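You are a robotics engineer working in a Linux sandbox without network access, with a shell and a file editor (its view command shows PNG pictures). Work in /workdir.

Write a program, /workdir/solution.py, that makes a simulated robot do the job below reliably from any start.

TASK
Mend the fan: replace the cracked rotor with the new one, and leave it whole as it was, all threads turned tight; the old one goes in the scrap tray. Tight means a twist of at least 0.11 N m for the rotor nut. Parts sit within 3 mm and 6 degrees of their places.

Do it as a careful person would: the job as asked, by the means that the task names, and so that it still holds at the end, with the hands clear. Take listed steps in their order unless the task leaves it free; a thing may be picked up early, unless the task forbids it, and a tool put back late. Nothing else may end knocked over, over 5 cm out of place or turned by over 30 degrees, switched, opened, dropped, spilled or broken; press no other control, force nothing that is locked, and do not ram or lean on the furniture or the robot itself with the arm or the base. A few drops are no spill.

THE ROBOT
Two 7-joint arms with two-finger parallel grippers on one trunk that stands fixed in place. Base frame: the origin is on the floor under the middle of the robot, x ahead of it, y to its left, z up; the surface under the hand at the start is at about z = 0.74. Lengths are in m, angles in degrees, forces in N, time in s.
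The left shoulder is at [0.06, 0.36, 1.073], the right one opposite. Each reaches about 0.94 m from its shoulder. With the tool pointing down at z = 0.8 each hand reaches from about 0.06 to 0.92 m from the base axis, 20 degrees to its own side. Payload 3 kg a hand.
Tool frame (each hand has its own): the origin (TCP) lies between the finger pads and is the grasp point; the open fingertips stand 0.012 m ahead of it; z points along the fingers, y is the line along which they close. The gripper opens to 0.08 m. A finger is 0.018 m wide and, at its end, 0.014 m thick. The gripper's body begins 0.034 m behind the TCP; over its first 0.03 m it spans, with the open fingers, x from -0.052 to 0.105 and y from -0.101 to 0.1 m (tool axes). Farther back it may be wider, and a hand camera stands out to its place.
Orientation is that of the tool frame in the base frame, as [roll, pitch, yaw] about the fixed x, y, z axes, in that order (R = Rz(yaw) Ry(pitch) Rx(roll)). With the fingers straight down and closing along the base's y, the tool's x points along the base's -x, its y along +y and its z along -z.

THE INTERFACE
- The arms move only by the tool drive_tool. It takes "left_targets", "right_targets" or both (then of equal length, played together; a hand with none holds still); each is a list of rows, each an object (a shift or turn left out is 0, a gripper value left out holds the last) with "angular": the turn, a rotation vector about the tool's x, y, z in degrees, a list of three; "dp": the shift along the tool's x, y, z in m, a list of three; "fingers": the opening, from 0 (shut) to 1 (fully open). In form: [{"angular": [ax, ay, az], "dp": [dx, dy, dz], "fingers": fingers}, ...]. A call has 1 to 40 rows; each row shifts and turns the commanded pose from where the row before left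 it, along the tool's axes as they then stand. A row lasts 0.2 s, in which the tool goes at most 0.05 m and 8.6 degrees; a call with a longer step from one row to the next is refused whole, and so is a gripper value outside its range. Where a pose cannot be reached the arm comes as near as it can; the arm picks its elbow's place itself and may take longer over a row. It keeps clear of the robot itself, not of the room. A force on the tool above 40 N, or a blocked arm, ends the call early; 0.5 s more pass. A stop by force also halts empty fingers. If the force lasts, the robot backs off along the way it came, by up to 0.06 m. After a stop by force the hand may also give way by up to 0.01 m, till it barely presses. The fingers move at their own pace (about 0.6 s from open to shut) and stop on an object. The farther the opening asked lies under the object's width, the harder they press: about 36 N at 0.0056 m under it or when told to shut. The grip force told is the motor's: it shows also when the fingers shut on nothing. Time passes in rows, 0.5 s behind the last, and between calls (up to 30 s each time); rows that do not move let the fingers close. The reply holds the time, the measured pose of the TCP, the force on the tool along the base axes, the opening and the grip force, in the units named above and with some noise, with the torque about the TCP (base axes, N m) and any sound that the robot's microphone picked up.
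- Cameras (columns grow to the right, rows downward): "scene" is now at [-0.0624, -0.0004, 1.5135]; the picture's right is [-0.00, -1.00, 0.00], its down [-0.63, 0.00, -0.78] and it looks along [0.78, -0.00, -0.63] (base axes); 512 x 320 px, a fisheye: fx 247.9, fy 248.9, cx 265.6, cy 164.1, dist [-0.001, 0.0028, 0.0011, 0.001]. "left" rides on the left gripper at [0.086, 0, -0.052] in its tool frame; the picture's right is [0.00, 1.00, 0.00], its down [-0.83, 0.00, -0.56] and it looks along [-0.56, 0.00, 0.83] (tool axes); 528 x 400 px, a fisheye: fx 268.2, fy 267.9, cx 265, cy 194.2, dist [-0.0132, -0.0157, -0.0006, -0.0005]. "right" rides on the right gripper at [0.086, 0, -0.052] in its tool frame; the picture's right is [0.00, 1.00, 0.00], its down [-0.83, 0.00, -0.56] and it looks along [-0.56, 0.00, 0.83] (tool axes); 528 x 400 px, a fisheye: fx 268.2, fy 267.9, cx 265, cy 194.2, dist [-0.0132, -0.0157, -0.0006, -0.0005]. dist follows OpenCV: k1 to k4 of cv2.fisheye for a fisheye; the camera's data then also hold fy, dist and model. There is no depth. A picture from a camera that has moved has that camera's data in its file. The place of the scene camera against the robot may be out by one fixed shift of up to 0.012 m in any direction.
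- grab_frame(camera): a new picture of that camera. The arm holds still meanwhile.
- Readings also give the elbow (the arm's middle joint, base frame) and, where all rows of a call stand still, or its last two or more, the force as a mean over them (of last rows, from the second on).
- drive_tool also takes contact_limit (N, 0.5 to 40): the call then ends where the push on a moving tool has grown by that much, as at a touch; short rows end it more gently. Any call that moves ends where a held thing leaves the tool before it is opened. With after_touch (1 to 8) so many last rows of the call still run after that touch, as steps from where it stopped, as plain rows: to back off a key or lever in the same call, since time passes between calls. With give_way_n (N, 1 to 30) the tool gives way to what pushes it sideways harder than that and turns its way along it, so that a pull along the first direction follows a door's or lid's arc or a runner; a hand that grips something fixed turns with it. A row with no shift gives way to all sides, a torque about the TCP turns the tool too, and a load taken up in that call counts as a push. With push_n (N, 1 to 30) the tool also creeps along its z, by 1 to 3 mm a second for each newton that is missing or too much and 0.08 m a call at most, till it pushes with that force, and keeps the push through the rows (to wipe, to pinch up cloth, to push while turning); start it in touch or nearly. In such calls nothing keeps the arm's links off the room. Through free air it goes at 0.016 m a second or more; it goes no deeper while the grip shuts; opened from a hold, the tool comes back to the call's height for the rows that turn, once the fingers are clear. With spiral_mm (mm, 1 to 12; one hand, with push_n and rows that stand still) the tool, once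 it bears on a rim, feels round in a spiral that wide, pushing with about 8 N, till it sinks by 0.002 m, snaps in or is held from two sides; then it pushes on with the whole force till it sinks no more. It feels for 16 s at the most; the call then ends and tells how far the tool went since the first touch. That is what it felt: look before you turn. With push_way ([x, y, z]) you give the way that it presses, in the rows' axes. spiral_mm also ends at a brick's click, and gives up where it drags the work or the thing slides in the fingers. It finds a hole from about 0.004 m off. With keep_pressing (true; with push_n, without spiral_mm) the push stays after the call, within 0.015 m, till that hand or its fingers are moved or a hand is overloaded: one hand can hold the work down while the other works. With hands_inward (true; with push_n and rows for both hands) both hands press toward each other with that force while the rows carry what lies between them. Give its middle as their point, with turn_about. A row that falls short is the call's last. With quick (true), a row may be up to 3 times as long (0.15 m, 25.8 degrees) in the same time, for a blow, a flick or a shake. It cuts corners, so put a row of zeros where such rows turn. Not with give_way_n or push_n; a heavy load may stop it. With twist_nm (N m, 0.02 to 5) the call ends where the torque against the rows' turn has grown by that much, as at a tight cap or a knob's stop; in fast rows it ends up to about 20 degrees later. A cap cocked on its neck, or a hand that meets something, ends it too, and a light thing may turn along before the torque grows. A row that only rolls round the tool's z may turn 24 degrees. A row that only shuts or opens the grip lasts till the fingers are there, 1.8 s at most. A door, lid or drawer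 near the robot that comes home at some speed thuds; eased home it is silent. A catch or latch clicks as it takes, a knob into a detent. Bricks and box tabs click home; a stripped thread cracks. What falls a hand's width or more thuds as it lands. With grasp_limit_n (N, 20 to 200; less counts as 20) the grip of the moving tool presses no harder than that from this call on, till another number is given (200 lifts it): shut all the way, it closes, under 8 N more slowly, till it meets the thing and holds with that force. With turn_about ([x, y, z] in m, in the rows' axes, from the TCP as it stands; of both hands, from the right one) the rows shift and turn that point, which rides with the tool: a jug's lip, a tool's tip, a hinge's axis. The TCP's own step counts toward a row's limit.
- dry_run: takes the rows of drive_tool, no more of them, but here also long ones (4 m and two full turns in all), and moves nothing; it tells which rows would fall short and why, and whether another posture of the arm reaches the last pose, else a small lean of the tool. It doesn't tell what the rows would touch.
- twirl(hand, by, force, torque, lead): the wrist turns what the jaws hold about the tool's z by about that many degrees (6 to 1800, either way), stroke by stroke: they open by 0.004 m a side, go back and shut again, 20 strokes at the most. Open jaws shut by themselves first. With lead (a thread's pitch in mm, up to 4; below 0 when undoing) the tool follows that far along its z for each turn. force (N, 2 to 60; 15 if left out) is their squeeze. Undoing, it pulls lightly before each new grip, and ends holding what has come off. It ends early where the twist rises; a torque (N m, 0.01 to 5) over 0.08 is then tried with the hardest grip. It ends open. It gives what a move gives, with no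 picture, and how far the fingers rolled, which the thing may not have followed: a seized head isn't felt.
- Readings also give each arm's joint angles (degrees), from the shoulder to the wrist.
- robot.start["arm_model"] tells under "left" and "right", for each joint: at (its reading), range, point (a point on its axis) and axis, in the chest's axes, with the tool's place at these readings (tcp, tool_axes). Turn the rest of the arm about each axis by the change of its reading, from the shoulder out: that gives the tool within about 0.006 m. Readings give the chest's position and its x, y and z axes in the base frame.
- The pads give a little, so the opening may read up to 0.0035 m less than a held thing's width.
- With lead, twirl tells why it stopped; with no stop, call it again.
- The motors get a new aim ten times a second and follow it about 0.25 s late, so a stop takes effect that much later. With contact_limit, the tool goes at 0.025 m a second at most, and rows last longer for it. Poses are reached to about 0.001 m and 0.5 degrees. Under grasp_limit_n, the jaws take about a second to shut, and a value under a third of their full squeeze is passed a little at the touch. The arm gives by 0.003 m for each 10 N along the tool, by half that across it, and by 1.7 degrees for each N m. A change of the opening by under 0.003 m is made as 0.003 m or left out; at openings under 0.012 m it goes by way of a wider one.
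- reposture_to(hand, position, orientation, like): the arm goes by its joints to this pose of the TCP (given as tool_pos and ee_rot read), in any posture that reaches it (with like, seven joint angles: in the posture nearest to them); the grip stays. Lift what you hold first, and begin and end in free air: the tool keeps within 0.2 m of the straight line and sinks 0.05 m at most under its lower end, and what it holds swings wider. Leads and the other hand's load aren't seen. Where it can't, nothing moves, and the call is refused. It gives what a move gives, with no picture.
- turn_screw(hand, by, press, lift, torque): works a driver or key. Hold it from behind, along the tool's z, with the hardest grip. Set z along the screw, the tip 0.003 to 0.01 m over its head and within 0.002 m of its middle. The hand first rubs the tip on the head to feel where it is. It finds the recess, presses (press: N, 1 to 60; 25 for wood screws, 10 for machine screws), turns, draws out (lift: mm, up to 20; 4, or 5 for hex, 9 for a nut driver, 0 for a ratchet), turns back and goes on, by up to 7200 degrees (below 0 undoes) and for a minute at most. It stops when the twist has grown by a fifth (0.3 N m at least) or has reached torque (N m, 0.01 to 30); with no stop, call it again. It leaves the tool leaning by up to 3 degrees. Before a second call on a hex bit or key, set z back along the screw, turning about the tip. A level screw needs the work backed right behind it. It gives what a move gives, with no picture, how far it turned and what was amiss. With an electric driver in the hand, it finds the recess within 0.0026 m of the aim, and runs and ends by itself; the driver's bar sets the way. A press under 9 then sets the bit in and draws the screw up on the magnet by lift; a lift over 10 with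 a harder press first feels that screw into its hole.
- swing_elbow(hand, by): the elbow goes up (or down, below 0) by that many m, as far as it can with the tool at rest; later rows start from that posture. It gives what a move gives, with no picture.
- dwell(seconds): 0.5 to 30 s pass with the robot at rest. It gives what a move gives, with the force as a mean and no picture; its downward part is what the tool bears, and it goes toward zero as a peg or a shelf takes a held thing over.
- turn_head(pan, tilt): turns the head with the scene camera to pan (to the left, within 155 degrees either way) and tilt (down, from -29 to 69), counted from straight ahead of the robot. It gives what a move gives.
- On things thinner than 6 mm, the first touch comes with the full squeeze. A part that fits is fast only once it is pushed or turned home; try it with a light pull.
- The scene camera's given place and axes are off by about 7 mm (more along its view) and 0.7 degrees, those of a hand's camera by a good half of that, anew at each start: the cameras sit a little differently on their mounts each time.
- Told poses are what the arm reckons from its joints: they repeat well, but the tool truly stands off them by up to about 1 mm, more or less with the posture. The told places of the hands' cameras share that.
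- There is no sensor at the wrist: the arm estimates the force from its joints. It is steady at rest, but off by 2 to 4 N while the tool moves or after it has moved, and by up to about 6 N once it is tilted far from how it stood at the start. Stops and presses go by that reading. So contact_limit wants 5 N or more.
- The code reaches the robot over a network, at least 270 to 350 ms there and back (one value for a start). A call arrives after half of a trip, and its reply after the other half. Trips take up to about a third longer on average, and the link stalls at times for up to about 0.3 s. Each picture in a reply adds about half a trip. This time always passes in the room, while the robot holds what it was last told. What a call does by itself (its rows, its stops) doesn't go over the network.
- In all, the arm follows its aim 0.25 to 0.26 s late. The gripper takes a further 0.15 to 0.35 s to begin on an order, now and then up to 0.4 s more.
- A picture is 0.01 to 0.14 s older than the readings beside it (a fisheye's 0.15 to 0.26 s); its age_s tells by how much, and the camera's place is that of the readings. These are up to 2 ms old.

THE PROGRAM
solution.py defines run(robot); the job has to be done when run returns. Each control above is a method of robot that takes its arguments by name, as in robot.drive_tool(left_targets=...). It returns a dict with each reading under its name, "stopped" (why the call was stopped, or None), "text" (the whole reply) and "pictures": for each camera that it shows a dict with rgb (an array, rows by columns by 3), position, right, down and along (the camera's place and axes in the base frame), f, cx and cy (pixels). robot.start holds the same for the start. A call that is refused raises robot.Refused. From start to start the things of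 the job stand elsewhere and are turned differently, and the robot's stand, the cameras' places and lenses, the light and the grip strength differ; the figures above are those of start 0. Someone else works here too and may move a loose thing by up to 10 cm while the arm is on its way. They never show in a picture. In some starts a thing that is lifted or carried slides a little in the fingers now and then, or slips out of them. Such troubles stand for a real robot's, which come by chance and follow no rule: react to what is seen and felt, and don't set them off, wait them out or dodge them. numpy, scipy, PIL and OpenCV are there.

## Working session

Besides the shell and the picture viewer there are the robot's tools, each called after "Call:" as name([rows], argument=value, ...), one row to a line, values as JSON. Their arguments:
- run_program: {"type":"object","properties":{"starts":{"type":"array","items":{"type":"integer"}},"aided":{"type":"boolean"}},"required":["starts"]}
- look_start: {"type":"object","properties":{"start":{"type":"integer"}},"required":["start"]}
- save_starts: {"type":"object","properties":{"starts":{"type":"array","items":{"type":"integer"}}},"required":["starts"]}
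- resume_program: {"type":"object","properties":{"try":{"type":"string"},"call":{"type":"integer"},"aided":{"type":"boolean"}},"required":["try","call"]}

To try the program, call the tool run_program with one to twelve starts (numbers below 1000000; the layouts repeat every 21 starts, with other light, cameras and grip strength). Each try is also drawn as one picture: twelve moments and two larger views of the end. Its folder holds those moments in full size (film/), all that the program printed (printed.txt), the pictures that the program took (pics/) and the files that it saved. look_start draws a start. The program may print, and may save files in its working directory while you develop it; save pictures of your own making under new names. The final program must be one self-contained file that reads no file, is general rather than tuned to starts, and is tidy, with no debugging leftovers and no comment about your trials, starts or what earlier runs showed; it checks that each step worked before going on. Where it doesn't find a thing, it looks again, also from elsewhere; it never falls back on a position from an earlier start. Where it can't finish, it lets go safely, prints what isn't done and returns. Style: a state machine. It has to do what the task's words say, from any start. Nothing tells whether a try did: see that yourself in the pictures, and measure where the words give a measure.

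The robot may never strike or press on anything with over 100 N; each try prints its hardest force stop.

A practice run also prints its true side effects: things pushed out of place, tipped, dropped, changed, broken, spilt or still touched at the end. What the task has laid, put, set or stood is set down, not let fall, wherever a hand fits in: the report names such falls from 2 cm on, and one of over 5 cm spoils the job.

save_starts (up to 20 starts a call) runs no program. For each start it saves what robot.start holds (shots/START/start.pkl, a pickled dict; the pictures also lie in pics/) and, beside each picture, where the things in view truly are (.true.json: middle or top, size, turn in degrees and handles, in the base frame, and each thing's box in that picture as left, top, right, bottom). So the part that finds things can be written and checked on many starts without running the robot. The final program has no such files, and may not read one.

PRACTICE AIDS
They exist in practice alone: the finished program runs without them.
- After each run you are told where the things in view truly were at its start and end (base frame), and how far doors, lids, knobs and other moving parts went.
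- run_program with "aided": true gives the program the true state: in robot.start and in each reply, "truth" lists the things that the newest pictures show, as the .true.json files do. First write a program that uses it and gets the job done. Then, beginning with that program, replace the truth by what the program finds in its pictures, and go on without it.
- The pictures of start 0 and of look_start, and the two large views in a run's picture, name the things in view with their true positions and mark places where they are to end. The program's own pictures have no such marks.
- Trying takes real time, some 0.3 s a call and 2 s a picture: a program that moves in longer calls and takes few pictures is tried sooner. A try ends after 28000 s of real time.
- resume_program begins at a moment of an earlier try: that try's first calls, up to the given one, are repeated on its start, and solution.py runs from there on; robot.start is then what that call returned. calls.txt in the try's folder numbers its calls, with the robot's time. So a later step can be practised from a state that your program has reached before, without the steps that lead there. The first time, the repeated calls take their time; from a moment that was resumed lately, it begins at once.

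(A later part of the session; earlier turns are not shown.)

```bash
cd /workdir; cat src/e_arm.py; cat dev/hooks.py tools/build.sh tools/lg.sh
```

```text
# ---------------------------------------------------------------- the arms

class Setback(Exception):
    """A step did not work; it may on another try."""


class Arm:
    """One arm: its readings, the pose that it was last sent to, and what it holds."""

    def __init__(self, robot, side):
        self.robot, self.side = robot, side
        self.mount = self.load = self.hold = None
        self.read(robot.start)
        self.aim = self.pose

    def read(self, reply):
        def own(name):
            return reply[f'{self.side}_{name}']
        self.pose = Pose(own('tool_pos'), Rotation.from_euler('xyz', own('ee_rot'), degrees=True).as_matrix())
        self.force, self.torque = np.array(own('force')), own('moment')[2]
        self.opening, self.squeeze, self.roll = own('opening'), own('grasp_force'), own('joint angles')[6]
        self.stopped, self.text = reply.get('stopped') or '', reply.get('text') or ''
        return reply

    def play(self, rows, **limits):
        """Drive the rows; True if all of them ran."""
        for first in range(0, len(rows), 40):
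            self.read(self.robot.drive_tool(**{f'{self.side}_targets': rows[first:first + 40]}, **limits))
            if self.stopped or 'out of reach' in self.text:
                return False
        return True

    def rows(self, targets, step):
        poses = [self.aim] + route(self.side, self.aim, targets, step, roll=self.roll)
        changes = [before.inverse() @ after for before, after in zip(poses, poses[1:])]
        return [{'dp': change.p.tolist(), 'angular': Rotation.from_matrix(change.R).as_rotvec(degrees=True).tolist()}
                for change in changes]

    def can_go(self, *targets):
        rows = self.rows(targets, 0.04)
        return len(rows) <= 40 and 'fall short' not in self.robot.dry_run(**{f'{self.side}_targets': rows})['text']

    def grips(self, kind):
        return abs(self.opening - kind.width) < 0.0035

    def mind_load(self):
        if self.load:
            self.load.pose = self.pose @ self.hold
            if self.opening < self.load.kind.width - 0.004:
                lost, self.load, self.aim = self.load, None, self.pose
                raise Setback(f'the {lost.name} slipped out of the fingers')

    def halted(self):
        reason = self.stopped or 'out of reach'
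        self.read(self.robot.dwell(seconds=0.8))
        self.aim = self.pose
        self.mind_load()
        raise Setback(f'the {self.side} arm stopped: {reason}')

    def move(self, *targets, width=None, step=0.04, still=0):
        rows = self.rows(targets, step)
        if width is not None:
            rows[len(rows) // 2]['fingers'] = width / 0.08
        if not self.play(rows + [{}] * still):
            self.halted()
        self.aim = targets[-1]
        self.mind_load()

    def within_reach(self, pose):
        posture = Posture(self.side, pose.p, pose.R)
        return pose + unit((SHOULDER[self.side] - pose.p) * [1, 1, 0]) * 1.1 * max(0, posture.span - 0.7)

    def travel(self, target, width=None, still=2):
        """Go to a pose by way of a height that clears everything on the table."""
        near = apart(self.aim.p, target.p) < 0.015 and np.trace(self.aim.R.T @ target.R) > 2.95
        overhead = [self.within_reach(pose.at(max(pose.p[2], CRUISE))) for pose in (self.aim, target)]
        self.move(*([] if near else overhead), target, width=width, still=still)

    def settle(self, target):
        """Go to a nearby pose, taking out half of the error that the readings show."""
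        self.aim = self.aim + (self.pose.p - self.aim.p) / 2
        self.move(target, step=0.01)

    def feel(self, target, limit=6, step=0.002):
        """Move straight toward a pose till something is touched; True if something was."""
        if self.play(self.rows([target], step), contact_limit=limit):
            self.aim = target
        elif 'as much as was asked' in self.stopped:
            way = unit(target.p - self.aim.p)
            self.aim = self.aim + way * (way @ (self.pose.p - self.aim.p))
        else:
            self.halted()
        self.mind_load()
        return bool(self.stopped)

    def sink(self, z, beyond=0.0, step=0.002):
        """Go down to height z, or up to `beyond` lower, yielding to side pushes; gives how far above z it ends."""
        for _ in range(5):
            before = self.pose.p[2]
            if not self.feel(self.aim.at(z - beyond), step=step):
                break
            if self.pose.p[2] < z + 0.002 or self.pose.p[2] > before - 0.0007:
                break
            self.move(self.aim + 1.5 * (self.pose.p - self.aim.p) * [1, 1, 0])
        return self.pose.p[2] - z

    def seek(self, force):
        """Feel round in a spiral till the load slips on, and push it down with a force."""
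        self.play([{}] * 10, push_n=force, spiral_mm=4)
        self.aim = self.pose
        self.mind_load()

    def jaws(self, width):
        self.play([{'fingers': width / 0.08}])

    def take(self, part):
        self.load, self.hold = part, self.pose.inverse() @ part.pose
        self.hold.p[1] = 0

    def release(self, margin=0.012, rise=0.03):
        self.mind_load()
        self.load = None
        self.jaws(min(0.08, self.opening + margin))
        self.move(self.aim + UP * rise, step=0.015)

    def twirl(self, by, force, **options):
        self.load = None
        reply = self.read(self.robot.twirl(hand=self.side, by=by, force=force,
                                           lead=math.copysign(THREAD_PITCH_MM, by), **options))
        self.aim = self.pose
        return reply

    def look(self):
        return View(self.robot.grab_frame(camera=self.side)['pictures'][self.side], self.pose, self.opening, self.mount)

    def look_at(self, point, z=CRUISE + 0.02, turn=0, width=0.08):
        yaw = outward(self.side, point) + turn
        self.travel(self.within_reach(Pose(point - polar(0.025, yaw), attitude(yaw)).at(z)), width)
        return self.look()

    def calibrate(self, thing, z):
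        """Find how the camera sits on the hand, by looking at one thing from all round."""
        turns = np.array([75, -10, -95, -180]) * SIGN[self.side]
        views = [self.look_at(thing.pose.p, z + rise, turn) for turn, rise in zip(turns, (0, 0.05, -0.01, 0.02))]
        pose, match, mount = fit(views, thing.kind.shape, thing.pose, STANDING, Pose(),
                                 reaches=(16, 12, 9, 6, 4, 2.5, 1.5, 1.5))
        if match < 0.6:
            raise Setback(f'the views of the {thing.name} do not agree')
        thing.pose, self.mount = pose, mount
        return views




# ======== dev hooks
import pickle, base64, traceback, zlib
np.set_printoptions(suppress=True, precision=4, linewidth=250)
LOG = []
CALLS = [0]
def log(*a): LOG.append(' '.join(str(x) for x in a))
class Spy:
    def __init__(s, r): s.r = r; s.start = r.start; s.Refused = r.Refused; s.clock = 0
    def __getattr__(s, n):
        def f(**kw):
            rep = getattr(s.r, n)(**kw); CALLS[0] += 1
            side = kw.get('hand') or kw.get('camera') or ('left' if 'left_targets' in kw else 'right')
            if side == 'scene': side = 'left'
            st = [fr.name for fr in traceback.extract_stack()[:-1] if fr.name not in ('play', 'run', 'w', '<listcomp>', '<module>')][-3:]
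            extra = [l for l in rep['text'].split('\n') if l and not l.startswith(('left_', 'right_', 'chest', 'head', 'clock', 'left joints', 'right joints', 'stops so far'))]
            if side + '_tool_pos' not in rep: log(CALLS[0], n, side, '' if n == 'grab_frame' else rep['text'][:300])
            else: log(CALLS[0], rep['clock'], side[0].upper(), '.'.join(st), *[str(rep[side + k]).replace(' ', '') for k in ('_tool_pos', '_ee_rot', '_force')], 'Mz', rep[side + '_moment'][2], 'o', rep[side + '_opening'], 'g', rep[side + '_grasp_force'],
                ' | '.join('TOUCH' if 'as much as was asked' in e else e[:200] for e in extra if n != 'grab_frame' or 'heard' in e))
            if n == 'grab_frame' and rep.get('truth'):
                log('      T', '; '.join('%s %s %s %s' % (t['name'][-9:], str(t['centre']).replace(' ', ''), t['yaw'], t['tilt']) for t in rep['truth'] if 'centre' in t and 'leaf' not in t['name']))
            return rep
        return f
def sh(p): return '%s yaw %.1f tilt %.1f' % (p.p, p.yaw, p.tilt)
def hook(cls, name, after=None, before=None):
    g = getattr(cls, name)
    def w(s, *a, **k):
        b = before(s, *a, **k) if before else None
        r = g(s, *a, **k)
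        if after: after(s, r, b, *a, **k)
        return r
    setattr(cls, name, w)
_fit = fit
LAST = [0]
def fit(*a, **k):
    r = _fit(*a, **k); LAST[0] = max(LAST[0], r[1]); return r
def q():
    v = LAST[0]; LAST[0] = 0; return 'q %.2f' % v
hook(Bench, 'spot', lambda s, r, b, v, t, *a, **k: log('      spot', t.name, r, sh(t.pose) if t.pose else '', q()))
hook(Bench, 'follow_fan', lambda s, r, b, *a, **k: log('      fan', r, sh(s.fan.pose), q()))
hook(Bench, 'check_hold', lambda s, r, b, arm, *a: log('      hold', arm.load.name, (arm.hold.p * 1000).round(1), 'd', ((arm.hold.p - b.p) * 1000).round(1), Rotation.from_matrix(arm.hold.R @ b.R.T).as_rotvec(degrees=True).round(1), sh(arm.load.pose), q()), lambda s, arm, *a: arm.hold)
hook(Arm, 'calibrate', lambda s, r, b, t, z: log('      mount', s.side, (s.mount.p * 1000).round(2).tolist(), Rotation.from_matrix(s.mount.R).as_rotvec(degrees=True).round(2).tolist(), sh(t.pose), q()))
hook(Job, 'centre_on_nut', lambda s, r, b, *a, **k: log('      nut', r, sh(s.nut.pose), q()))
KINDS = {k: v for k, v in globals().items() if isinstance(v, Kind)}
def enc(o, s):
    if isinstance(o, Pose): return ('P', o.p, o.R, [k for k in REST if REST[k] is o])
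    if isinstance(o, Kind): return ('K', [k for k in KINDS if KINDS[k] is o][0])
    if isinstance(o, Thing): return ('T', s.things.index(o))
    return ('V', o)
def dec(e, s):
    return (REST[e[3][0]] if e[3] else Pose(e[1], e[2])) if e[0] == 'P' else KINDS[e[1]] if e[0] == 'K' else s.things[e[1]] if e[0] == 'T' else e[1]
def snap(s, name):
    d = [{k: enc(v, s) for k, v in vars(o).items() if k not in ('robot', 'text', 'seat') or (k == 'seat' and o is s.new)} for o in s.things + [s.left, s.right]]
    open('snap_%03d_%s.txt' % (CALLS[0], name), 'w').write(base64.b64encode(zlib.compress(pickle.dumps((CALLS[0], name, d, s.bare)))).decode())
    log('==== STATE', name); open('log.txt', 'w').write('\n'.join(LOG) + '\n')
    if name == STOP: raise KeyboardInterrupt
for st in list(State)[:-1]:
    hook(Job, st.name.lower(), before=lambda s, n=st.name: snap(s, n))
_print = print
def print(*a): _print('[%d]' % CALLS[0], *a); log('>>>>', *a)
def run(robot):
    spy = Spy(robot)
    try:
        job = Job(spy); state = State.SURVEY
        if SNAP:
            CALLS[0], name, d, job.bare = pickle.loads(zlib.decompress(base64.b64decode(SNAP))); state = State[name]
            for o, e in zip(job.things + [job.left, job.right], d):
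                for k, v in e.items(): setattr(o, k, dec(v, job))
        job.run(state)
    except KeyboardInterrupt: pass
    except Exception: print(traceback.format_exc()[-900:])
    open('log.txt', 'w').write('\n'.join(LOG) + '\n')
#!/bin/bash
# build.sh [dev [STOP [snapfile]]]
cd /workdir; cat src/[a-f]_*.py > solution.py
if [ "$1" = dev ]; then
  echo "STOP = '$2'" >> solution.py; echo "SNAP = '$( [ -n "$3" ] && cat $3 )'" >> solution.py; cat dev/hooks.py >> solution.py
  [ -n "$EXTRA" ] && cat $EXTRA >> solution.py
fi
python3 -c "import solution" && wc -l solution.py
#!/bin/bash
# lg.sh run/start from to [width]
f=/workdir/runs/${1/\//_start}/log.txt
awk -v a=$2 -v b=$3 '/^[0-9]+ /{n=$1} n>=a && n<=b' $f | grep -v -e '^      T' -e grab_frame | cut -c1-${4:-200}
```

```bash
cd /workdir; sed -n 1,400p src/f_job.py
```

```text
# ---------------------------------------------------------------- handling things

@dataclass(eq=False)
class Thing:
    name: str
    kind: Kind
    seat: Pose = None   # where it belongs, in the fan's frame
    pose: Pose = None   # where it was last seen or held

    def columns(self):
        return [(*self.pose((x, y, 0))[:2], radius, self.pose.p[2] + top) for x, y, radius, top in self.kind.bulk]

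    def seen_at(self, pose):
        """Take a new pose, turned to the look-alike that is nearest to the old one."""
        if self.pose and self.kind.period:
            change = pose.yaw - self.pose.yaw
            pose = Pose(pose.p, pose.R @ spin(wrap(change, self.kind.period) - change))
        self.pose = pose


ALL_ROUND = range(0, 360, 15)
LEANS = (0, *(sign * lean for lean in range(6, 50, 6) for sign in (1, -1)))
LOOKOUTS = {'left': [(0.62, 0.3), (0.62, 0.0), (0.78, 0.35), (0.62, 0.6), (0.45, 0.3)],
            'right': [(0.62, -0.2), (0.62, 0.08), (0.78, -0.15), (0.62, -0.5), (0.45, -0.2)]}


class Bench:
    """The things on the table, and the ways to find, pick up, set down and fit them."""

    CELL = 0.005

    def __init__(self, robot):
        self.left, self.right = Arm(robot, 'left'), Arm(robot, 'right')
        self.fan, self.tray = Thing('fan', SHUT_FAN), Thing('scrap tray', TRAY)
        self.clips = [Thing('clip', CLIP, Pose(stud + UP * CLIP_SEAT)) for stud in STUDS]
        self.guard = Thing('guard', GUARD, Pose(UP * GUARD_SEAT))
        self.nut = Thing('nut', NUT, Pose(UP * NUT_SEAT))
        self.old = Thing('cracked rotor', OLD_ROTOR, Pose(UP * ROTOR_SEAT))
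        self.new = Thing('new rotor', NEW_ROTOR, Pose(UP * ROTOR_SEAT))
        self.things = [self.fan, self.tray, self.guard, self.nut, self.old, self.new, *self.clips]
        self.fan_home = Thing('place of the fan', SHUT_FAN)
        self.cells = grid((0.7, 0.15), 0.7, self.CELL)
        self.bare = np.zeros(self.cells.shape[:2], bool)

    def use(self, arm):
        """Clear the other arm out of the way."""
        other = self.right if arm is self.left else self.left
        if other.aim is not REST[other.side]:
            other.travel(REST[other.side], still=0)
        return arm

    def place_of(self, part):
        return self.fan.pose @ part.seat

    def on_table(self, thing):
        return thing.pose is not None and thing.pose.p[2] < TABLE + 0.01

    def others(self, part):
        return [thing for thing in self.things if thing is not part and self.on_table(thing)]

    def note_bare_table(self, view):
        self.bare |= cv2.blur(view.from_above('wood', self.cells, TABLE)[0], (3, 3)) > 0.6

    def spot(self, view, thing, radius, heights=(TABLE,)):
        """Look for a thing in a view, within radius of where it was; True if it is there."""
        near = (thing.pose or view.tool).p
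        twins = [other.pose.p for other in self.others(thing) if other.kind is thing.kind]
        for z in heights:
            for pose in find(view, thing.kind, near, radius, z):
                if all(apart(pose.p, twin) > 0.012 for twin in twins):
                    thing.seen_at(pose)
                    return True
        return False

    def locate(self, arm, thing):
        """Look for a thing where it was, and then from other places over the table."""
        self.use(arm)
        if thing.pose:
            view = arm.look_at(thing.pose.p)
            if self.spot(view, thing, 0.02, [TABLE if self.on_table(thing) else self.place_of(thing).p[2]]):
                return view
            if self.spot(view, thing, 0.2):
                return view
        for x, y in LOOKOUTS[arm.side]:
            view = arm.look_at(np.array([x, y, 0]), CRUISE + 0.08)
            if self.spot(view, thing, 0.45):
                return view
        raise Setback(f'the {thing.name} is not to be seen')

    def follow_fan(self, view):
        pose, match, _ = fit([view], self.fan.kind.shape, self.fan.pose, STANDING)
        if match > 0.5:
            self.fan.pose = pose
        return match > 0.5

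    def costs(self, arm, poses, part):
        """How awkward each tool pose is for handling a part; infinite if out of reach or obstructed."""
        stand = postures(arm.side, poses)
        balls = stand.balls()[:, :-2]
        room = clearance(balls, [column for thing in self.others(part) for column in thing.columns()])
        overhang = (balls[..., 0] + balls[..., 3]).max(axis=1) - stand.p[:, 0]
        lean = np.degrees(np.arccos(np.clip(-stand.R[:, 2, 2], -1, 1)))
        cost = lean + 0.02 * np.abs(stand.roll) + 30 * overhang - 400 * np.minimum(room, 0.025)
        return np.where(stand.reachable() & (room > 0.006), cost, np.inf)

    def easiest(self, arm, poses, part):
        costs = self.costs(arm, poses, part)
        return poses[costs.argmin()] if np.isfinite(costs.min()) else None

    def grip_on(self, arm, part, point, leans=(0,), yaws=ALL_ROUND):
        """The easiest grip on a part that stands at a point, or None."""
        turns = [attitude(yaw, lean) for lean in leans for yaw in yaws]
        return self.easiest(arm, [Pose(point + UP * (part.kind.grip - 0.012 + tip_depth(R)), R) for R in turns], part)

    def least_lean(self, arm, part, point, yaws=ALL_ROUND):
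        grip = self.grip_on(arm, part, point, LEANS, yaws)
        if grip is None:
            raise Setback(f'the place for the {part.name} is out of reach')
        return -math.degrees(math.asin(grip.R[2, 0]))

    def obtain(self, arm, part, leans=(0,), turns=ALL_ROUND):
        """Pick a part up with the hand at one of the given turns from it; if need be, move it nearer first."""
        for _ in range(3):
            self.locate(arm, part)
            grip = self.grip_on(arm, part, part.pose.p, leans, [part.pose.yaw + turn for turn in turns])
            if grip:
                return self.pick(arm, part, grip)
            self.ferry(part, arm, leans)
        raise Setback(f'the {part.name} is out of reach')

    def handiest(self, part):
        """The arm that can grip a part with the least lean, or None."""
        grips = {arm: self.grip_on(arm, part, part.pose.p, LEANS) for arm in (self.left, self.right)}
        return min(filter(grips.get, grips), key=lambda arm: grips[arm].R[2, 2], default=None)

    def ferry(self, part, taker, leans=(0,)):
        """Move a part to where an arm can take it, unless it lies there already."""
        if self.grip_on(taker, part, part.pose.p, leans):
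            return
        arm = self.handiest(part)
        if arm:
            self.locate(arm, part)
        grip = arm and self.grip_on(arm, part, part.pose.p, LEANS)
        if not grip:
            raise Setback(f'the {part.name} is out of reach')
        self.pick(arm, part, grip)
        self.park(arm, taker)

    def pick(self, arm, part, grip):
        expected = part.pose.p
        arm.travel(grip + UP * 0.04, width=part.kind.width + 0.022)
        if not self.spot(arm.look(), part, 0.015, [expected[2]]):
            raise Setback(f'the {part.name} is no longer where it was')
        grip = grip + (part.pose.p - expected)
        arm.settle(grip + UP * 0.02)
        if arm.sink(grip.p[2], step=0.004) > 0.003:
            raise Setback(f'the fingers did not get round the {part.name}')
        self.grasp(arm, part)
        arm.take(part)
        arm.move(arm.aim + UP * (0.02 if self.on_table(part) else 0.045), step=0.005)
        away = (part.pose.p - self.fan.pose.p) * [1, 1, 0]
        overlap = part.kind.radius + self.fan.kind.radius - np.linalg.norm(away)
        if expected[2] < TABLE + 0.01 and overlap > 0:
            arm.move(arm.within_reach(arm.aim + unit(away) * overlap), step=0.01)

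    def grasp(self, arm, part):
        arm.jaws(0)
        if not arm.grips(part.kind):
            arm.jaws(part.kind.width + 0.012)
            raise Setback(f'the fingers missed the {part.name}')

    def check_hold(self, arm, view):
        """See how the load sits in the fingers."""
        view, shape = view.in_tool_frame(), arm.load.kind.shape
        hold, match, _ = fit([view], shape, arm.hold, HELD)
        if match > 0.4:
            arm.hold = hold
        arm.mind_load()

    def carrying(self, arm, point, z, yaws=ALL_ROUND):
        """The easiest tool pose that stands the load upright at a point, or None."""
        return self.easiest(arm, [upright(point, z, yaw) @ arm.hold.inverse() for yaw in yaws], arm.load)

    def free_spots(self, part, near):
        """Places on the bare table with room for a part, the nearest to a point first."""
        bare = cv2.morphologyEx(self.bare.astype(np.uint8), cv2.MORPH_CLOSE, np.ones((7, 7), np.uint8))
        room = cv2.distanceTransform(bare, cv2.DIST_L2, 5)[::4, ::4] * self.CELL
        spots = self.cells[::4, ::4][room > max(part.kind.radius + 0.012, 0.06)] + UP * TABLE
        for thing in self.others(part) + [self.fan_home] * self.on_table(self.fan_home):
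            least = max(part.kind.radius + thing.kind.radius + 0.015, 0.075)
            spots = spots[np.linalg.norm((spots - thing.pose.p)[:, :2], axis=1) > least]
        return spots[np.linalg.norm((spots - near)[:, :2], axis=1).argsort()]

    def park(self, arm, *takers):
        """Set the load down on the table, where the first of the given arms that can will take it up again."""
        part = arm.load
        if part in (self.old, self.new):
            offset = (-0.12, -0.22, 0)
        else:
            offset = (-0.04, 0.46 if part is self.guard else 0.25, 0)
        for taker, spot in itertools.product(takers or [arm], self.free_spots(part, self.fan.pose.p + offset)):
            tool = all(apart(spot, SHOULDER[one.side]) < 0.82 for one in (arm, taker)) and self.carrying(arm, spot, TABLE)
            if tool and self.grip_on(taker, part, spot + polar(0.01, outward(taker.side, spot))):
                arm.travel(tool + UP * 0.03)
                self.check_hold(arm, arm.look())
                return self.set_down(arm, upright(spot, TABLE, part.pose.yaw))
        raise Setback(f'there is no room for the {part.name}')

    def set_down(self, arm, place):
        part, tool = arm.load, place @ arm.hold.inverse()
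        arm.move(tool + UP * 0.008, step=0.015)
        if arm.sink(tool.p[2], beyond=0.008, step=0.0015) > 0.005:
            arm.move(tool + UP * 0.04, step=0.01)
            raise Setback(f'the {part.name} met something on its way down')
        arm.release()
        part.pose = upright(part.pose.p, place.p[2], part.pose.yaw)

    def free_hands(self):
        """Set down what is carried, and let go of anything else."""
        for arm in (self.right, self.left):
            if arm.load:
                self.park(self.use(arm))
            elif arm.squeeze > 5 and arm.opening > 0.001:
                arm.release()

    def slide_fan(self, place):
        """Take the fan by the guard's knob, ease its weight and slide it to a place on the table."""
        arm = self.left
        self.locate(arm, self.fan)
        shift = place.p - self.fan.pose.p
        grip = self.grip_on(arm, self.guard, self.place_of(self.guard).p, yaws=bearing(shift) + np.array([-90, 90]))
        if grip is None:
            raise Setback('the fan is out of reach')
        arm.travel(grip + UP * 0.02, width=GUARD.width + 0.022, still=0)
        arm.feel(grip, step=0.004)
        self.grasp(arm, self.guard)
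        there = place @ self.fan.pose.inverse() @ grip
        arm.move(grip + UP * 0.005, there + UP * 0.005, there, step=0.005)
        arm.release()
        self.fan.pose = place
        self.locate(arm, self.fan)

    def line_up(self, part, top, yaws):
        """Bring the held part just over the shaft or studs that end at `top`; gives the tool's height at the seat."""
        arm = self.left
        rise = top - part.seat.p[2]
        place = self.place_of(part)
        tool = self.carrying(arm, place.p, place.p[2], yaws)
        if tool is None:
            raise Setback(f'the place for the {part.name} is out of reach')
        turn = (tool @ arm.hold).yaw - place.yaw
        arm.travel(tool + UP * (rise + 0.025))
        self.check_hold(arm, arm.look())
        tool = place @ Pose(R=spin(turn)) @ arm.hold.inverse()
        arm.settle(tool + UP * (rise + 0.003))
        return tool.p[2]

    def thread_on(self, part, top, yaws, short=0.0):
        """Lower the held part over the shaft or studs, to `short` above its seat."""
        arm = self.left
        home = self.line_up(part, top, yaws) + short
        if arm.sink(home, beyond=0.005) > 0.003:
            arm.seek(8)
        if arm.pose.p[2] > home + 0.003:
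            arm.move(arm.aim + UP * 0.04, step=0.005)
            raise Setback(f'the {part.name} did not go down to its seat')


# ---------------------------------------------------------------- the job

class State(Enum):
    """The steps of the job, in their order."""
    SURVEY = 'find the fan, the new rotor and the scrap tray'
    FETCH = 'bring the new rotor within reach'
    UNCLIP = 'pull the clips off'
    OPEN = 'lift the guard off'
    UNSCREW = 'take the nut off'
    REMOVE = 'take the cracked rotor off'
    MOUNT = 'put the new rotor on'
    SCREW = 'turn the nut on tight'
    CLOSE = 'put the guard back'
    CLIP = 'press the clips home'
    SCRAP = 'lay the cracked rotor in the scrap tray'
    DONE = 'done'


class Job(Bench):
    """A state machine: each state has a method of its name, which gives the next state or raises Setback."""

    TRIES = 6

    def survey(self):
        for arm, things in ((self.right, (self.new, self.tray)), (self.left, (self.fan,))):
            view = arm.look()
            self.note_bare_table(view)
            for thing in things:
                if not self.spot(view, thing, 0.5):
                    self.locate(arm, thing)
        for arm, thing in ((self.right, self.tray), (self.left, self.fan)):
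            self.locate(arm, thing)
            for view in arm.calibrate(thing, CRUISE + 0.01):
                self.note_bare_table(view)
        for thing in (self.fan, self.tray, self.new):
            self.bare |= np.linalg.norm(self.cells - thing.pose.p * [1, 1, 0], axis=-1) < thing.kind.radius + 0.01
        for part in (self.guard, self.nut, self.old, *self.clips):
            part.pose = self.place_of(part)
        return State.FETCH

    def fetch(self):
        if not self.grip_on(self.left, self.new, self.new.pose.p):
            self.locate(self.handiest(self.new) or self.left, self.new)
            if not self.handiest(self.new):
                self.make_way()
            self.ferry(self.new, self.left)
        if self.fan_home.pose:
            self.slide_fan(self.fan_home.pose)
            self.fan_home.pose = None
        return State.UNCLIP

    def make_way(self):
        """Slide the fan aside, so that the new rotor behind it can be reached."""
        here, place = self.fan.pose, None
        for spot in self.free_spots(self.fan, here.p)[:250]:
            self.fan.pose = here + (spot - here.p) * 0.8
            if self.grip_on(self.left, self.new, self.new.pose.p, LEANS) and apart(spot, SHOULDER['left']) < 0.76:
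                place = Pose(spot, here.R)
                break
        self.fan.pose = here
        if place is None:
            raise Setback('the new rotor is out of reach')
        self.fan_home.pose = self.fan_home.pose or here
        self.slide_fan(place)

    def unclip(self):
        for clip in self.clips:
            if not self.on_table(clip):
                self.pull_off(clip)
                self.park(self.left)
        return State.OPEN

    def reach_round(self, clip):
        """Put the left fingers round a clip; gives the right hand's way to just over the guard."""
        left, columns = self.left, self.fan.columns()
        for grip, holds in plan_pulls(self.fan.pose.p, clip.pose.p, columns):
            left.travel(grip + UP * 0.022, width=CLIP.width + 0.011, still=1)
            left.aim = left.pose
            if left.feel(grip, step=0.004) and left.pose.p[2] > grip.p[2] + 0.003:
                raise Setback('the fingers did not get round a clip')
            for hold in holds:
                way = plan_approach(grip, hold + UP * 0.01, columns)
                if self.right.can_go(*way, hold):
                    return way
        raise Setback('the two hands do not both reach the fan')

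    def pull_off(self, clip):
        """Pull a clip off its stud while the right hand holds the fan down."""
        left, right = self.left, self.right
        self.locate(left, self.fan)
        clip.pose = self.place_of(clip)
        far, near, hover = self.reach_round(clip)
        self.grasp(left, clip)
        grip, hold = left.aim, left.pose.inverse() @ clip.pose
        try:
            right.move(far, near, width=0)
            right.move(hover, step=0.015, still=1)
            self.bear_down(hover + UP * -0.01, 28)
            for rise in (0.012, 0.004, 0.004):
                left.move(left.aim + UP * rise, step=0.001)
                if left.grips(CLIP) and left.pose.p[2] > left.aim.p[2] - 0.002:
                    clip.pose = left.pose @ hold
                    left.take(clip)
                    return
            raise Setback('a clip did not come off')
        finally:
            if not left.load:
                left.move(grip if left.grips(CLIP) else left.aim, step=0.003)
                left.jaws(CLIP.width + 0.011)
            if apart(right.aim.p, hover.p) < 0.03:
                right.move(hover, step=0.005)
                right.move(near, far, REST['right'])

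    def bear_down(self, hold, force):
        """Press on the guard with the right hand, straight down."""
        arm = self.right
        idle = arm.force
        if not arm.feel(hold + UP * -0.012, limit=7):
            raise Setback('the right hand did not meet the guard')
        for _ in range(5):
            push = arm.force - idle
            if push[2] > force - 2:
                break
            arm.move(arm.aim + [push[0] * 0.0002, push[1] * 0.0002, max(-0.008, (push[2] - force) * 0.0005)], step=0.0015)

    def open(self):
        if not self.on_table(self.guard):
            self.obtain(self.left, self.guard, turns=(-60, 60, 180))
            self.park(self.left)
        self.fan.kind = OPEN_FAN
        return State.UNSCREW
```

```bash
cd /workdir; sed -n 401,900p src/f_job.py
```

```text
    def centre_on_nut(self):
        """Bring the open fingers round the nut on the shaft; gives how far it stands above its seat."""
        arm, nut = self.left, self.nut
        if apart(arm.aim.p, self.fan.pose.p) > 0.01:
            self.locate(arm, self.fan)
            arm.travel(Pose(self.place_of(nut).p + UP * 0.05, attitude(outward('left', self.fan.pose.p))), width=0.046)
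        view = arm.look()
        self.follow_fan(view)
        place = self.place_of(nut)
        fits = [fit([view], NUT.shape, place + UP * rise, np.array([0.0003, 0.0003, 0.004, 0, 0, 0])) for rise in (0, 0.004, 0.008)]
        nut.pose, match, _ = max(fits, key=lambda result: result[1])
        if match < 0.3:
            raise Setback('the nut is not on the shaft')
        arm.settle(Pose(nut.pose.p + UP * NUT.grip, attitude(bearing(-arm.pose.R[:, 0]))))
        return nut.pose.p[2] - place.p[2]

    def unscrew(self):
        arm = self.left
        for by, force in [(-20, 50)] + [(-1100, 20)] * 6:
            if self.on_table(self.nut):
                return State.REMOVE
            self.centre_on_nut()
            arm.twirl(by, force)
            if 'come off' in arm.stopped and arm.grips(NUT):
                self.nut.pose = Pose(arm.pose.p - UP * NUT.grip)
                arm.take(self.nut)
                arm.move(arm.aim + UP * 0.02, step=0.004)
                self.park(arm)
        raise Setback('the nut did not come off')

    def remove(self):
        if not self.on_table(self.old):
            self.obtain(self.left, self.old)
            self.new.seat = Pose(self.new.seat.p, spin(self.old.pose.yaw - self.fan.pose.yaw))
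            self.park(self.left, self.right, self.left)
        return State.MOUNT

    def mount(self):
        arm = self.left
        self.locate(arm, self.fan)
        self.obtain(arm, self.new)
        self.thread_on(self.new, SHAFT_TOP, [self.place_of(self.new).yaw + turn for turn in (0, 120, 240)])
        arm.release()
        self.follow_fan(self.locate(arm, self.new))
        return State.MOUNT if self.on_table(self.new) else State.SCREW

    def screw(self):
        arm = self.left
        if self.on_table(self.nut):
            self.obtain(arm, self.nut)
            self.thread_on(self.nut, SHAFT_TOP, ALL_ROUND, short=0.0065)
            arm.twirl(720, 15)
        for _ in range(8):
            self.centre_on_nut()
            arm.twirl(1000, 15, torque=0.16)
            if 'twist' in arm.stopped and self.centre_on_nut() < 0.0015 and self.tighten():
                arm.move(arm.aim + UP * 0.03, step=0.015)
                return State.CLOSE
        raise Setback('the nut did not come tight')

    def tighten(self):
        """Turn the seated nut a little further with a hard grip; True if it holds against that."""
        arm = self.left
        arm.jaws(0)
        firm = 0
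        for _ in range(12):
            arm.move(arm.aim @ Pose(R=spin(1.2)), still=2)
            firm += arm.torque > 0.3
            if firm == 2:
                break
        arm.jaws(0.046)
        return firm == 2

    def close(self):
        arm = self.left
        self.locate(arm, self.fan)
        self.obtain(arm, self.guard, turns=(-60, 60))
        self.thread_on(self.guard, STUD_TOP, [self.fan.pose.yaw])
        arm.release()
        self.fan.kind = SHUT_FAN
        return State.CLIP

    def clip(self):
        arm = self.left
        for clip in filter(self.on_table, self.clips):
            self.locate(arm, self.fan)
            place = self.place_of(clip).p
            yaws = [bearing(place - self.fan.pose.p) + turn for turn in (0, -12, 12, 180, 168, 192)]
            self.obtain(arm, clip, [self.least_lean(arm, clip, place, yaws)])
            turn = clip.pose.yaw - bearing(-arm.pose.R[:, 0])
            home = self.line_up(clip, STUD_TOP, [yaw + turn for yaw in yaws])
            arm.seek(30)
            if arm.pose.p[2] > home + 0.004:
                arm.move(arm.aim + UP * 0.03, step=0.005)
                raise Setback('a clip did not go on its stud')
            if 'snap' not in arm.text:
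                print('no click')
            arm.release(margin=0.011)
        self.locate(arm, self.fan)
        return State.SCRAP

    def scrap(self):
        arm = self.right
        leans = [self.least_lean(arm, self.old, self.tray.pose.p + (0.01, 0, 0))]
        self.ferry(self.old, arm, leans)
        self.obtain(arm, self.old, leans)
        tool = self.carrying(arm, self.tray.pose.p, TABLE + 0.004)
        if tool is None:
            raise Setback('the scrap tray is out of reach')
        arm.travel(tool + UP * 0.05)
        self.check_hold(arm, arm.look())
        self.set_down(arm, upright(self.tray.pose.p, TABLE + 0.004, self.old.pose.yaw))
        arm.look_at(self.tray.pose.p)
        return State.DONE

    def withdraw(self):
        """Set down whatever is held, and take both hands away."""
        for step in (self.free_hands, lambda: self.use(self.left), lambda: self.use(self.right)):
            try:
                step()
            except Setback as setback:
                print(f'While withdrawing: {setback}.')

    def run(self, state=State.SURVEY):
        tries = dict.fromkeys(State, 0)
        while state is not State.DONE and tries[state] < self.TRIES:
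            tries[state] += 1
            try:
                self.free_hands()
                state = getattr(self, state.name.lower())()
            except Setback as setback:
                print(f'While trying to {state.value}: {setback}.')
        self.withdraw()
        steps = list(State)
        undone = [step.value for step in steps[steps.index(state):-1]]
        print('Not done: ' + '; '.join(undone) + '.' if undone else 'The fan is mended and the cracked rotor is in the tray.')


def run(robot):
    Job(robot).run()
```

```bash
cd /workdir; ls runs | tail -40; ls runs/019_start5; cat tools/vt.py tools/snap.py tools/pic.py tools/t5.py; cat runs/019_start5/printed.txt | head -30; nproc; df -h . | tail -1
```

```text
003_start0
004_start0
005_start0
006_start0
007_start0
008_start0
009_start0
010_start0
011_start0
012_start0
013_start0
014_start0
015_start0
016_start0
017_start0
018_start1
018_start13
018_start4
018_start9
019_start10
019_start11
019_start12
019_start13
019_start15
019_start2
019_start3
019_start4
019_start5
019_start6
019_start7
019_start8
calls.txt
film
film.png
log.txt
pics
printed.txt
snap_000_SURVEY.txt
snap_024_FETCH.txt
snap_024_UNCLIP.txt
snap_088_OPEN.txt
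snap_097_OPEN.txt
snap_111_UNSCREW.txt
snap_136_REMOVE.txt
snap_146_REMOVE.txt
snap_158_REMOVE.txt
snap_170_REMOVE.txt
snap_182_REMOVE.txt
snap_194_REMOVE.txt
solution.py
import json,glob,sys,time
exec(''.join(open('/workdir/src/%s.py'%n).read() for n in ('a_geometry','b_shapes','c_vision')))
np.set_printoptions(suppress=True,precision=4,linewidth=200)
CAM=Pose([0.086,0,-0.052],np.column_stack([[0,1,0],[-math.cos(math.radians(34.2)),0,-math.sin(math.radians(34.2))],[-math.sin(math.radians(34.2)),0,math.cos(math.radians(34.2))]]))
def V(f,mount=Pose(),opening=0.08):
    d=json.load(open(f[:-4]+'.json')); d['rgb']=cv2.imread(f)[:,:,::-1].copy()
    told=Pose(d['position'],Rotation.from_matrix(np.column_stack([d[k] for k in ('right','down','along')])).as_matrix())
    v=View(d,told@CAM.inverse(),opening,mount); v.f=f; return v
def draw(v,shape,pose,S=2,crop=None):
    im=cv2.resize(v.picture['rgb'][:,:,::-1]*(0.6+0.4*v.clear[...,None]),None,fx=S,fy=S,interpolation=cv2.INTER_CUBIC).clip(0,255).astype(np.uint8)
    P,uv,n,sure=v.edges(shape,pose,1.5); q=v.project(pose(P)); m=np.abs(((q-uv)*n).sum(1))
    for a,s,e in zip(q,sure[:,0],m):
        cv2.circle(im,tuple(int(x) for x in ((a+0.5)*S-0.5)*16),14,(0,255,0) if s>0.3 and e<0.9 else (255,0,255) if s>0.3 else (255,0,0),-1,cv2.LINE_AA,4)
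    if crop and len(q):
        c=((q.min(0)+q.max(0))/2*S); h=int((q.max(0)-q.min(0)).max()*S*0.6)+8
        im=cv2.resize(cv2.getRectSubPix(im,(2*h,2*h),tuple(c)),(crop,crop))
    elif crop: im=cv2.resize(im,(crop,crop))
    cv2.putText(im,'/'.join(v.f.split('/')[-3::2]),(2,12),0,0.4,(0,255,255))
    return im
def sheet(ims,cols,name='a'):
    ims=list(ims)+[np.zeros_like(ims[0])]*(-len(ims)%cols)
    cv2.imwrite('/workdir/view/%s.png'%name,np.vstack([np.hstack(ims[i:i+cols]) for i in range(0,len(ims),cols)]))
def sh(p): return '%s yaw %.2f tilt %.2f'%(p.p,p.yaw,p.tilt)
def shm(m): return '%s %s'%((m.p*1000).round(2),Rotation.from_matrix(m.R).as_rotvec(degrees=True).round(2))
sys.path.insert(0,'/workdir/tools'); from pic import path as picpath
import re,ast
def RV(spec):
    """view of run/start:call with the run's mount and opening"""
    f=picpath(spec); side=f[:-4].split('_')[-1]; call=int(spec.split(':')[1]); mount=None; op=0.08
    for l in open('/'.join(f.split('/')[:-2])+'/log.txt'):
        m=re.match(r' +mount %s (\[.*?\]) (\[.*?\])'%side,l)
        if m: mount=Pose(np.array(ast.literal_eval(m[1]))/1000,rotation(ast.literal_eval(m[2])))
        m=re.match(r'(\d+) \S+ %s .* o (\S+) g'%side[0].upper(),l)
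        if m and int(m[1])<=call: op=float(m[2])
    v=V(f,mount,op); v.f='a/'+spec.split('/')[0]+'/b/'+spec.split('/')[1]; return v
import sys,json,glob,time; sys.path.insert(0,'/workdir')
import solution
from solution import *
import builtins; print=builtins.print
class Fake:
    start=pickle.load(open('/workdir/shots/0/start.pkl','rb')); Refused=Exception
def load(f):
    job=Job(Fake())
    c,name,d,job.bare=pickle.loads(zlib.decompress(base64.b64decode(open(glob.glob('/workdir/runs/'+f)[0]).read())))
    for o,e in zip(job.things+[job.left,job.right],d):
        for k,v in e.items(): setattr(o,k,dec(v,job))
    return job
# pic.py cols scale run:call ...  -> view/a.png
import sys,cv2,numpy as np,glob,re
def path(spec):
    run,call=spec.split(':'); d=glob.glob(f'/workdir/runs/{run.replace("/","_start")}')[0]
    n=sum(1 for l in open(d+'/calls.txt') if 'grab_frame' in l and int(l.split()[0])<=int(call))
    fs=sorted(f for f in glob.glob(d+'/pics/*.png') if '/000_' not in f)
    tot=sum(1 for l in open(d+'/calls.txt') if 'grab_frame' in l)
    return fs[n-1-(tot-len(fs))]
if __name__=='__main__':
    cols,S=int(sys.argv[1]),float(sys.argv[2]); ims=[]
    for s in sys.argv[3:]:
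        f=path(s); print(s,f); im=cv2.resize(cv2.imread(f),(int(528*S),int(400*S))); cv2.putText(im,s,(2,14),0,0.5,(0,255,255)); ims.append(im)
    ims+=[np.zeros_like(ims[0])]*(-len(ims)%cols)
    cv2.imwrite('/workdir/view/a.png',np.vstack([np.hstack(ims[i:i+cols]) for i in range(0,len(ims),cols)]))
exec(open('/workdir/tools/vt.py').read())
t0=time.time()
for s in range(40):
  out=[]
  for cam,kinds in (('left',[(SHUT_FAN,'rotor nut')]),('right',[(NEW_ROTOR,'new rotor'),(TRAY,'scrap tray')])):
    v=V(f'shots/{s}/pics/000_{cam}.png'); T=json.load(open(f'shots/{s}/pics/000_{cam}.true.json'))['things']
    for k,n in kinds:
        t=[t for t in T if t['name']==n and 'centre' in t]
        r=[fit([v],k.shape,g,STANDING)[:2] for g in guesses(v,k,(0.7,0),0.5,TABLE)]
        out.append(' '.join('%d:%.2f'%(apart(p.p,t[0]['centre'])*1000 if t else -1,q) for p,q in r).ljust(42))
  print(s,' | '.join(out))
print(time.time()-t0)
[97] While trying to lift the guard off: the guard slipped out of the fingers.
[146] While trying to take the cracked rotor off: the cracked rotor slipped out of the fingers.
[158] While trying to take the cracked rotor off: the cracked rotor is not to be seen.
[170] While trying to take the cracked rotor off: the cracked rotor is not to be seen.
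[182] While trying to take the cracked rotor off: the cracked rotor is not to be seen.
[194] While trying to take the cracked rotor off: the cracked rotor is not to be seen.
[206] While trying to take the cracked rotor off: the cracked rotor is not to be seen.
[207] Not done: take the cracked rotor off; put the new rotor on; turn the nut on tight; put the guard back; press the clips home; lay the cracked rotor in the scrap tray.
2
/dev/vda        252G  1.9G   80G   3% /
```

View /workdir/start0/pics/000_scene.png

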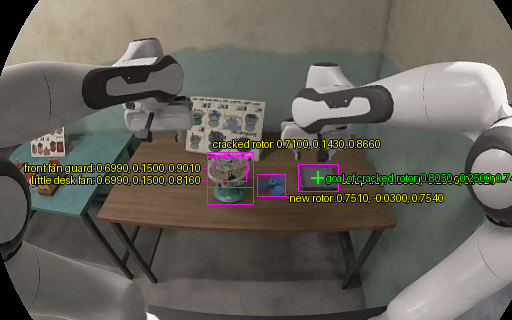

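```bash
cd /workdir; tools/lg.sh 019/5 88 98 260; tools/lg.sh 019/5 136 150 300; grep -A1 -e '^148 ' runs/019_start5/log.txt | cut -c1-700; python3 tools/pic.py 2 1.3 019/5:140 019/5:148 019/5:150 019/5:154
```

```text
88 217.8 L set_down.release.move [0.6603,0.5303,0.7842] [179.6,0.6,-165.1] [-1.6,1.5,-1.8] Mz 0.18 o 0.027 g 0.2 
==== STATE OPEN
89 222.1 L look_at.travel.move [0.6856,0.2058,0.9993] [180.0,-0.1,166.1] [-2.0,2.3,-0.2] Mz 0.12 o 0.0799 g 0.0 
      spot guard True [0.7093 0.2006 0.877 ] yaw 0.6 tilt 0.0 q 0.94
91 225.5 L pick.travel.move [0.7096,0.2008,0.9648] [179.7,0.0,120.4] [-0.3,2.2,-0.6] Mz 0.11 o 0.063 g 0.0 
      spot guard True [0.7094 0.2005 0.877 ] yaw 0.5 tilt 0.0 q 0.90
93 227.3 L pick.settle.move [0.7095,0.2006,0.9457] [179.7,0.0,120.4] [-1.4,0.9,0.5] Mz 0.04 o 0.063 g 0.1 
94 229.2 L pick.sink.feel [0.7093,0.2005,0.9258] [179.7,0.0,120.4] [-0.1,-0.1,1.2] Mz 0.05 o 0.063 g 0.1 
95 231.2 L pick.grasp.jaws [0.7095,0.2006,0.9251] [179.8,0.0,120.4] [0.0,0.0,1.1] Mz 0.08 o 0.0407 g 32.8 
96 233.2 L obtain.pick.move [0.7096,0.2006,0.9571] [179.7,0.1,120.4] [-0.3,0.7,-2.7] Mz -0.08 o 0.0277 g 0.0 stopped in row 7 (left hand): the held thing left the tool; the commanded pose is now the measured one
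97 234.8 R pick.move.halted [0.5007,-0.4206,1.0399] [-179.9,0.4,-179.8] [0.0,1.9,-0.7] Mz 0.14 o 0.0 g 25.1 
>>>> While trying to lift the guard off: the guard slipped out of the fingers.
==== STATE OPEN
98 237.7 L look_at.travel.move [0.6851,0.2066,0.9999] [179.9,0.0,166.3] [-0.1,1.7,-0.6] Mz 0.01 o 0.0799 g 0.0 
136 519.0 L set_down.release.move [0.6606,0.3691,0.7899] [-179.6,-1.7,131.6] [0.0,0.1,-2.9] Mz 0.18 o 0.0403 g 0.0 
==== STATE REMOVE
137 522.5 L look_at.travel.move [0.6843,0.2063,1.0001] [179.8,-0.1,166.3] [-0.8,0.9,-1.3] Mz 0.14 o 0.0799 g 0.1 
      spot cracked rotor True [0.7084 0.2014 0.852 ] yaw 30.5 tilt 0.0 q 0.95
139 525.3 L pick.travel.move [0.7076,0.2014,0.9209] [179.8,0.0,165.3] [-0.7,1.6,-1.5] Mz 0.17 o 0.059 g 0.1 
      spot cracked rotor True [0.7087 0.2015 0.852 ] yaw 30.4 tilt 0.0 q 0.88
141 527.1 L pick.settle.move [0.7082,0.2011,0.9016] [179.8,0.0,165.3] [0.3,0.8,0.9] Mz 0.12 o 0.059 g 0.1 
142 528.9 L pick.sink.feel [0.7081,0.2006,0.8809] [179.8,0.0,165.3] [-1.9,1.1,-0.2] Mz 0.1 o 0.059 g 0.0 
143 530.9 L pick.grasp.jaws [0.7082,0.2006,0.8811] [179.8,0.0,165.3] [-1.8,1.1,-0.5] Mz 0.09 o 0.036 g 33.1 
144 533.6 L obtain.pick.move [0.7084,0.2008,0.9262] [179.8,0.0,165.3] [-1.1,0.3,-2.5] Mz 0.21 o 0.036 g 33.1 
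145 535.4 L park.travel.move [0.6803,0.116,0.9803] [179.9,0.1,165.5] [-0.2,2.0,-1.4] Mz 0.22 o 0.0 g 25.5 stopped in row 5 (left hand): the held thing left the tool; the commanded pose is now the measured one
146 537.0 R travel.move.halted [0.5007,-0.4206,1.04] [-179.9,0.4,-179.8] [0.3,0.6,-0.2] Mz 0.12 o 0.0 g 24.9 
>>>> While trying to take the cracked rotor off: the cracked rotor slipped out of the fingers.
==== STATE REMOVE
147 538.9 L look_at.travel.move [0.6575,0.1251,1.0002] [-179.9,0.0,158.5] [-1.0,0.2,-1.3] Mz 0.11 o 0.0799 g 0.1 
      spot cracked rotor False [0.6806 0.1159 0.9512] yaw 30.5 tilt 0.2 q 0.12
      spot cracked rotor False [0.6806 0.1159 0.9512] yaw 30.5 tilt 0.2 q 0.25
149 542.2 L look_at.travel.move [0.5944,0.3022,1.0604] [179.9,-0.1,173.9] [-0.6,-0.1,1.3] Mz 0.14 o 0.0799 g 0.1 
      spot cracked rotor False [0.6806 0.1159 0.9512] yaw 30.5 tilt 0.2 q 0.36
148 grab_frame left 
      T new rotor [0.697,0.005,0.754] -99.0 0; fan guard [0.658,0.658,0.763] -16.0 0; rotor nut [0.659,0.367,0.751] 58.0 0; uard clip [0.662,0.45,0.749] -121.0 0; uard clip [0.661,0.531,0.749] -14.0 0; uard clip [0.74,0.45,0.749] -15.0 0; ked rotor [0.704,0.168,0.871] -89.0 22;  desk fan [0.699,0.2,0.816] -90.0 0; crap tray [0.805,-0.2,0.752] -90.0 0
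019/5:140 /workdir/runs/019_start5/pics/173_left.png
019/5:148 /workdir/runs/019_start5/pics/181_left.png
019/5:150 /workdir/runs/019_start5/pics/184_left.png
019/5:154 /workdir/runs/019_start5/pics/188_left.png
```

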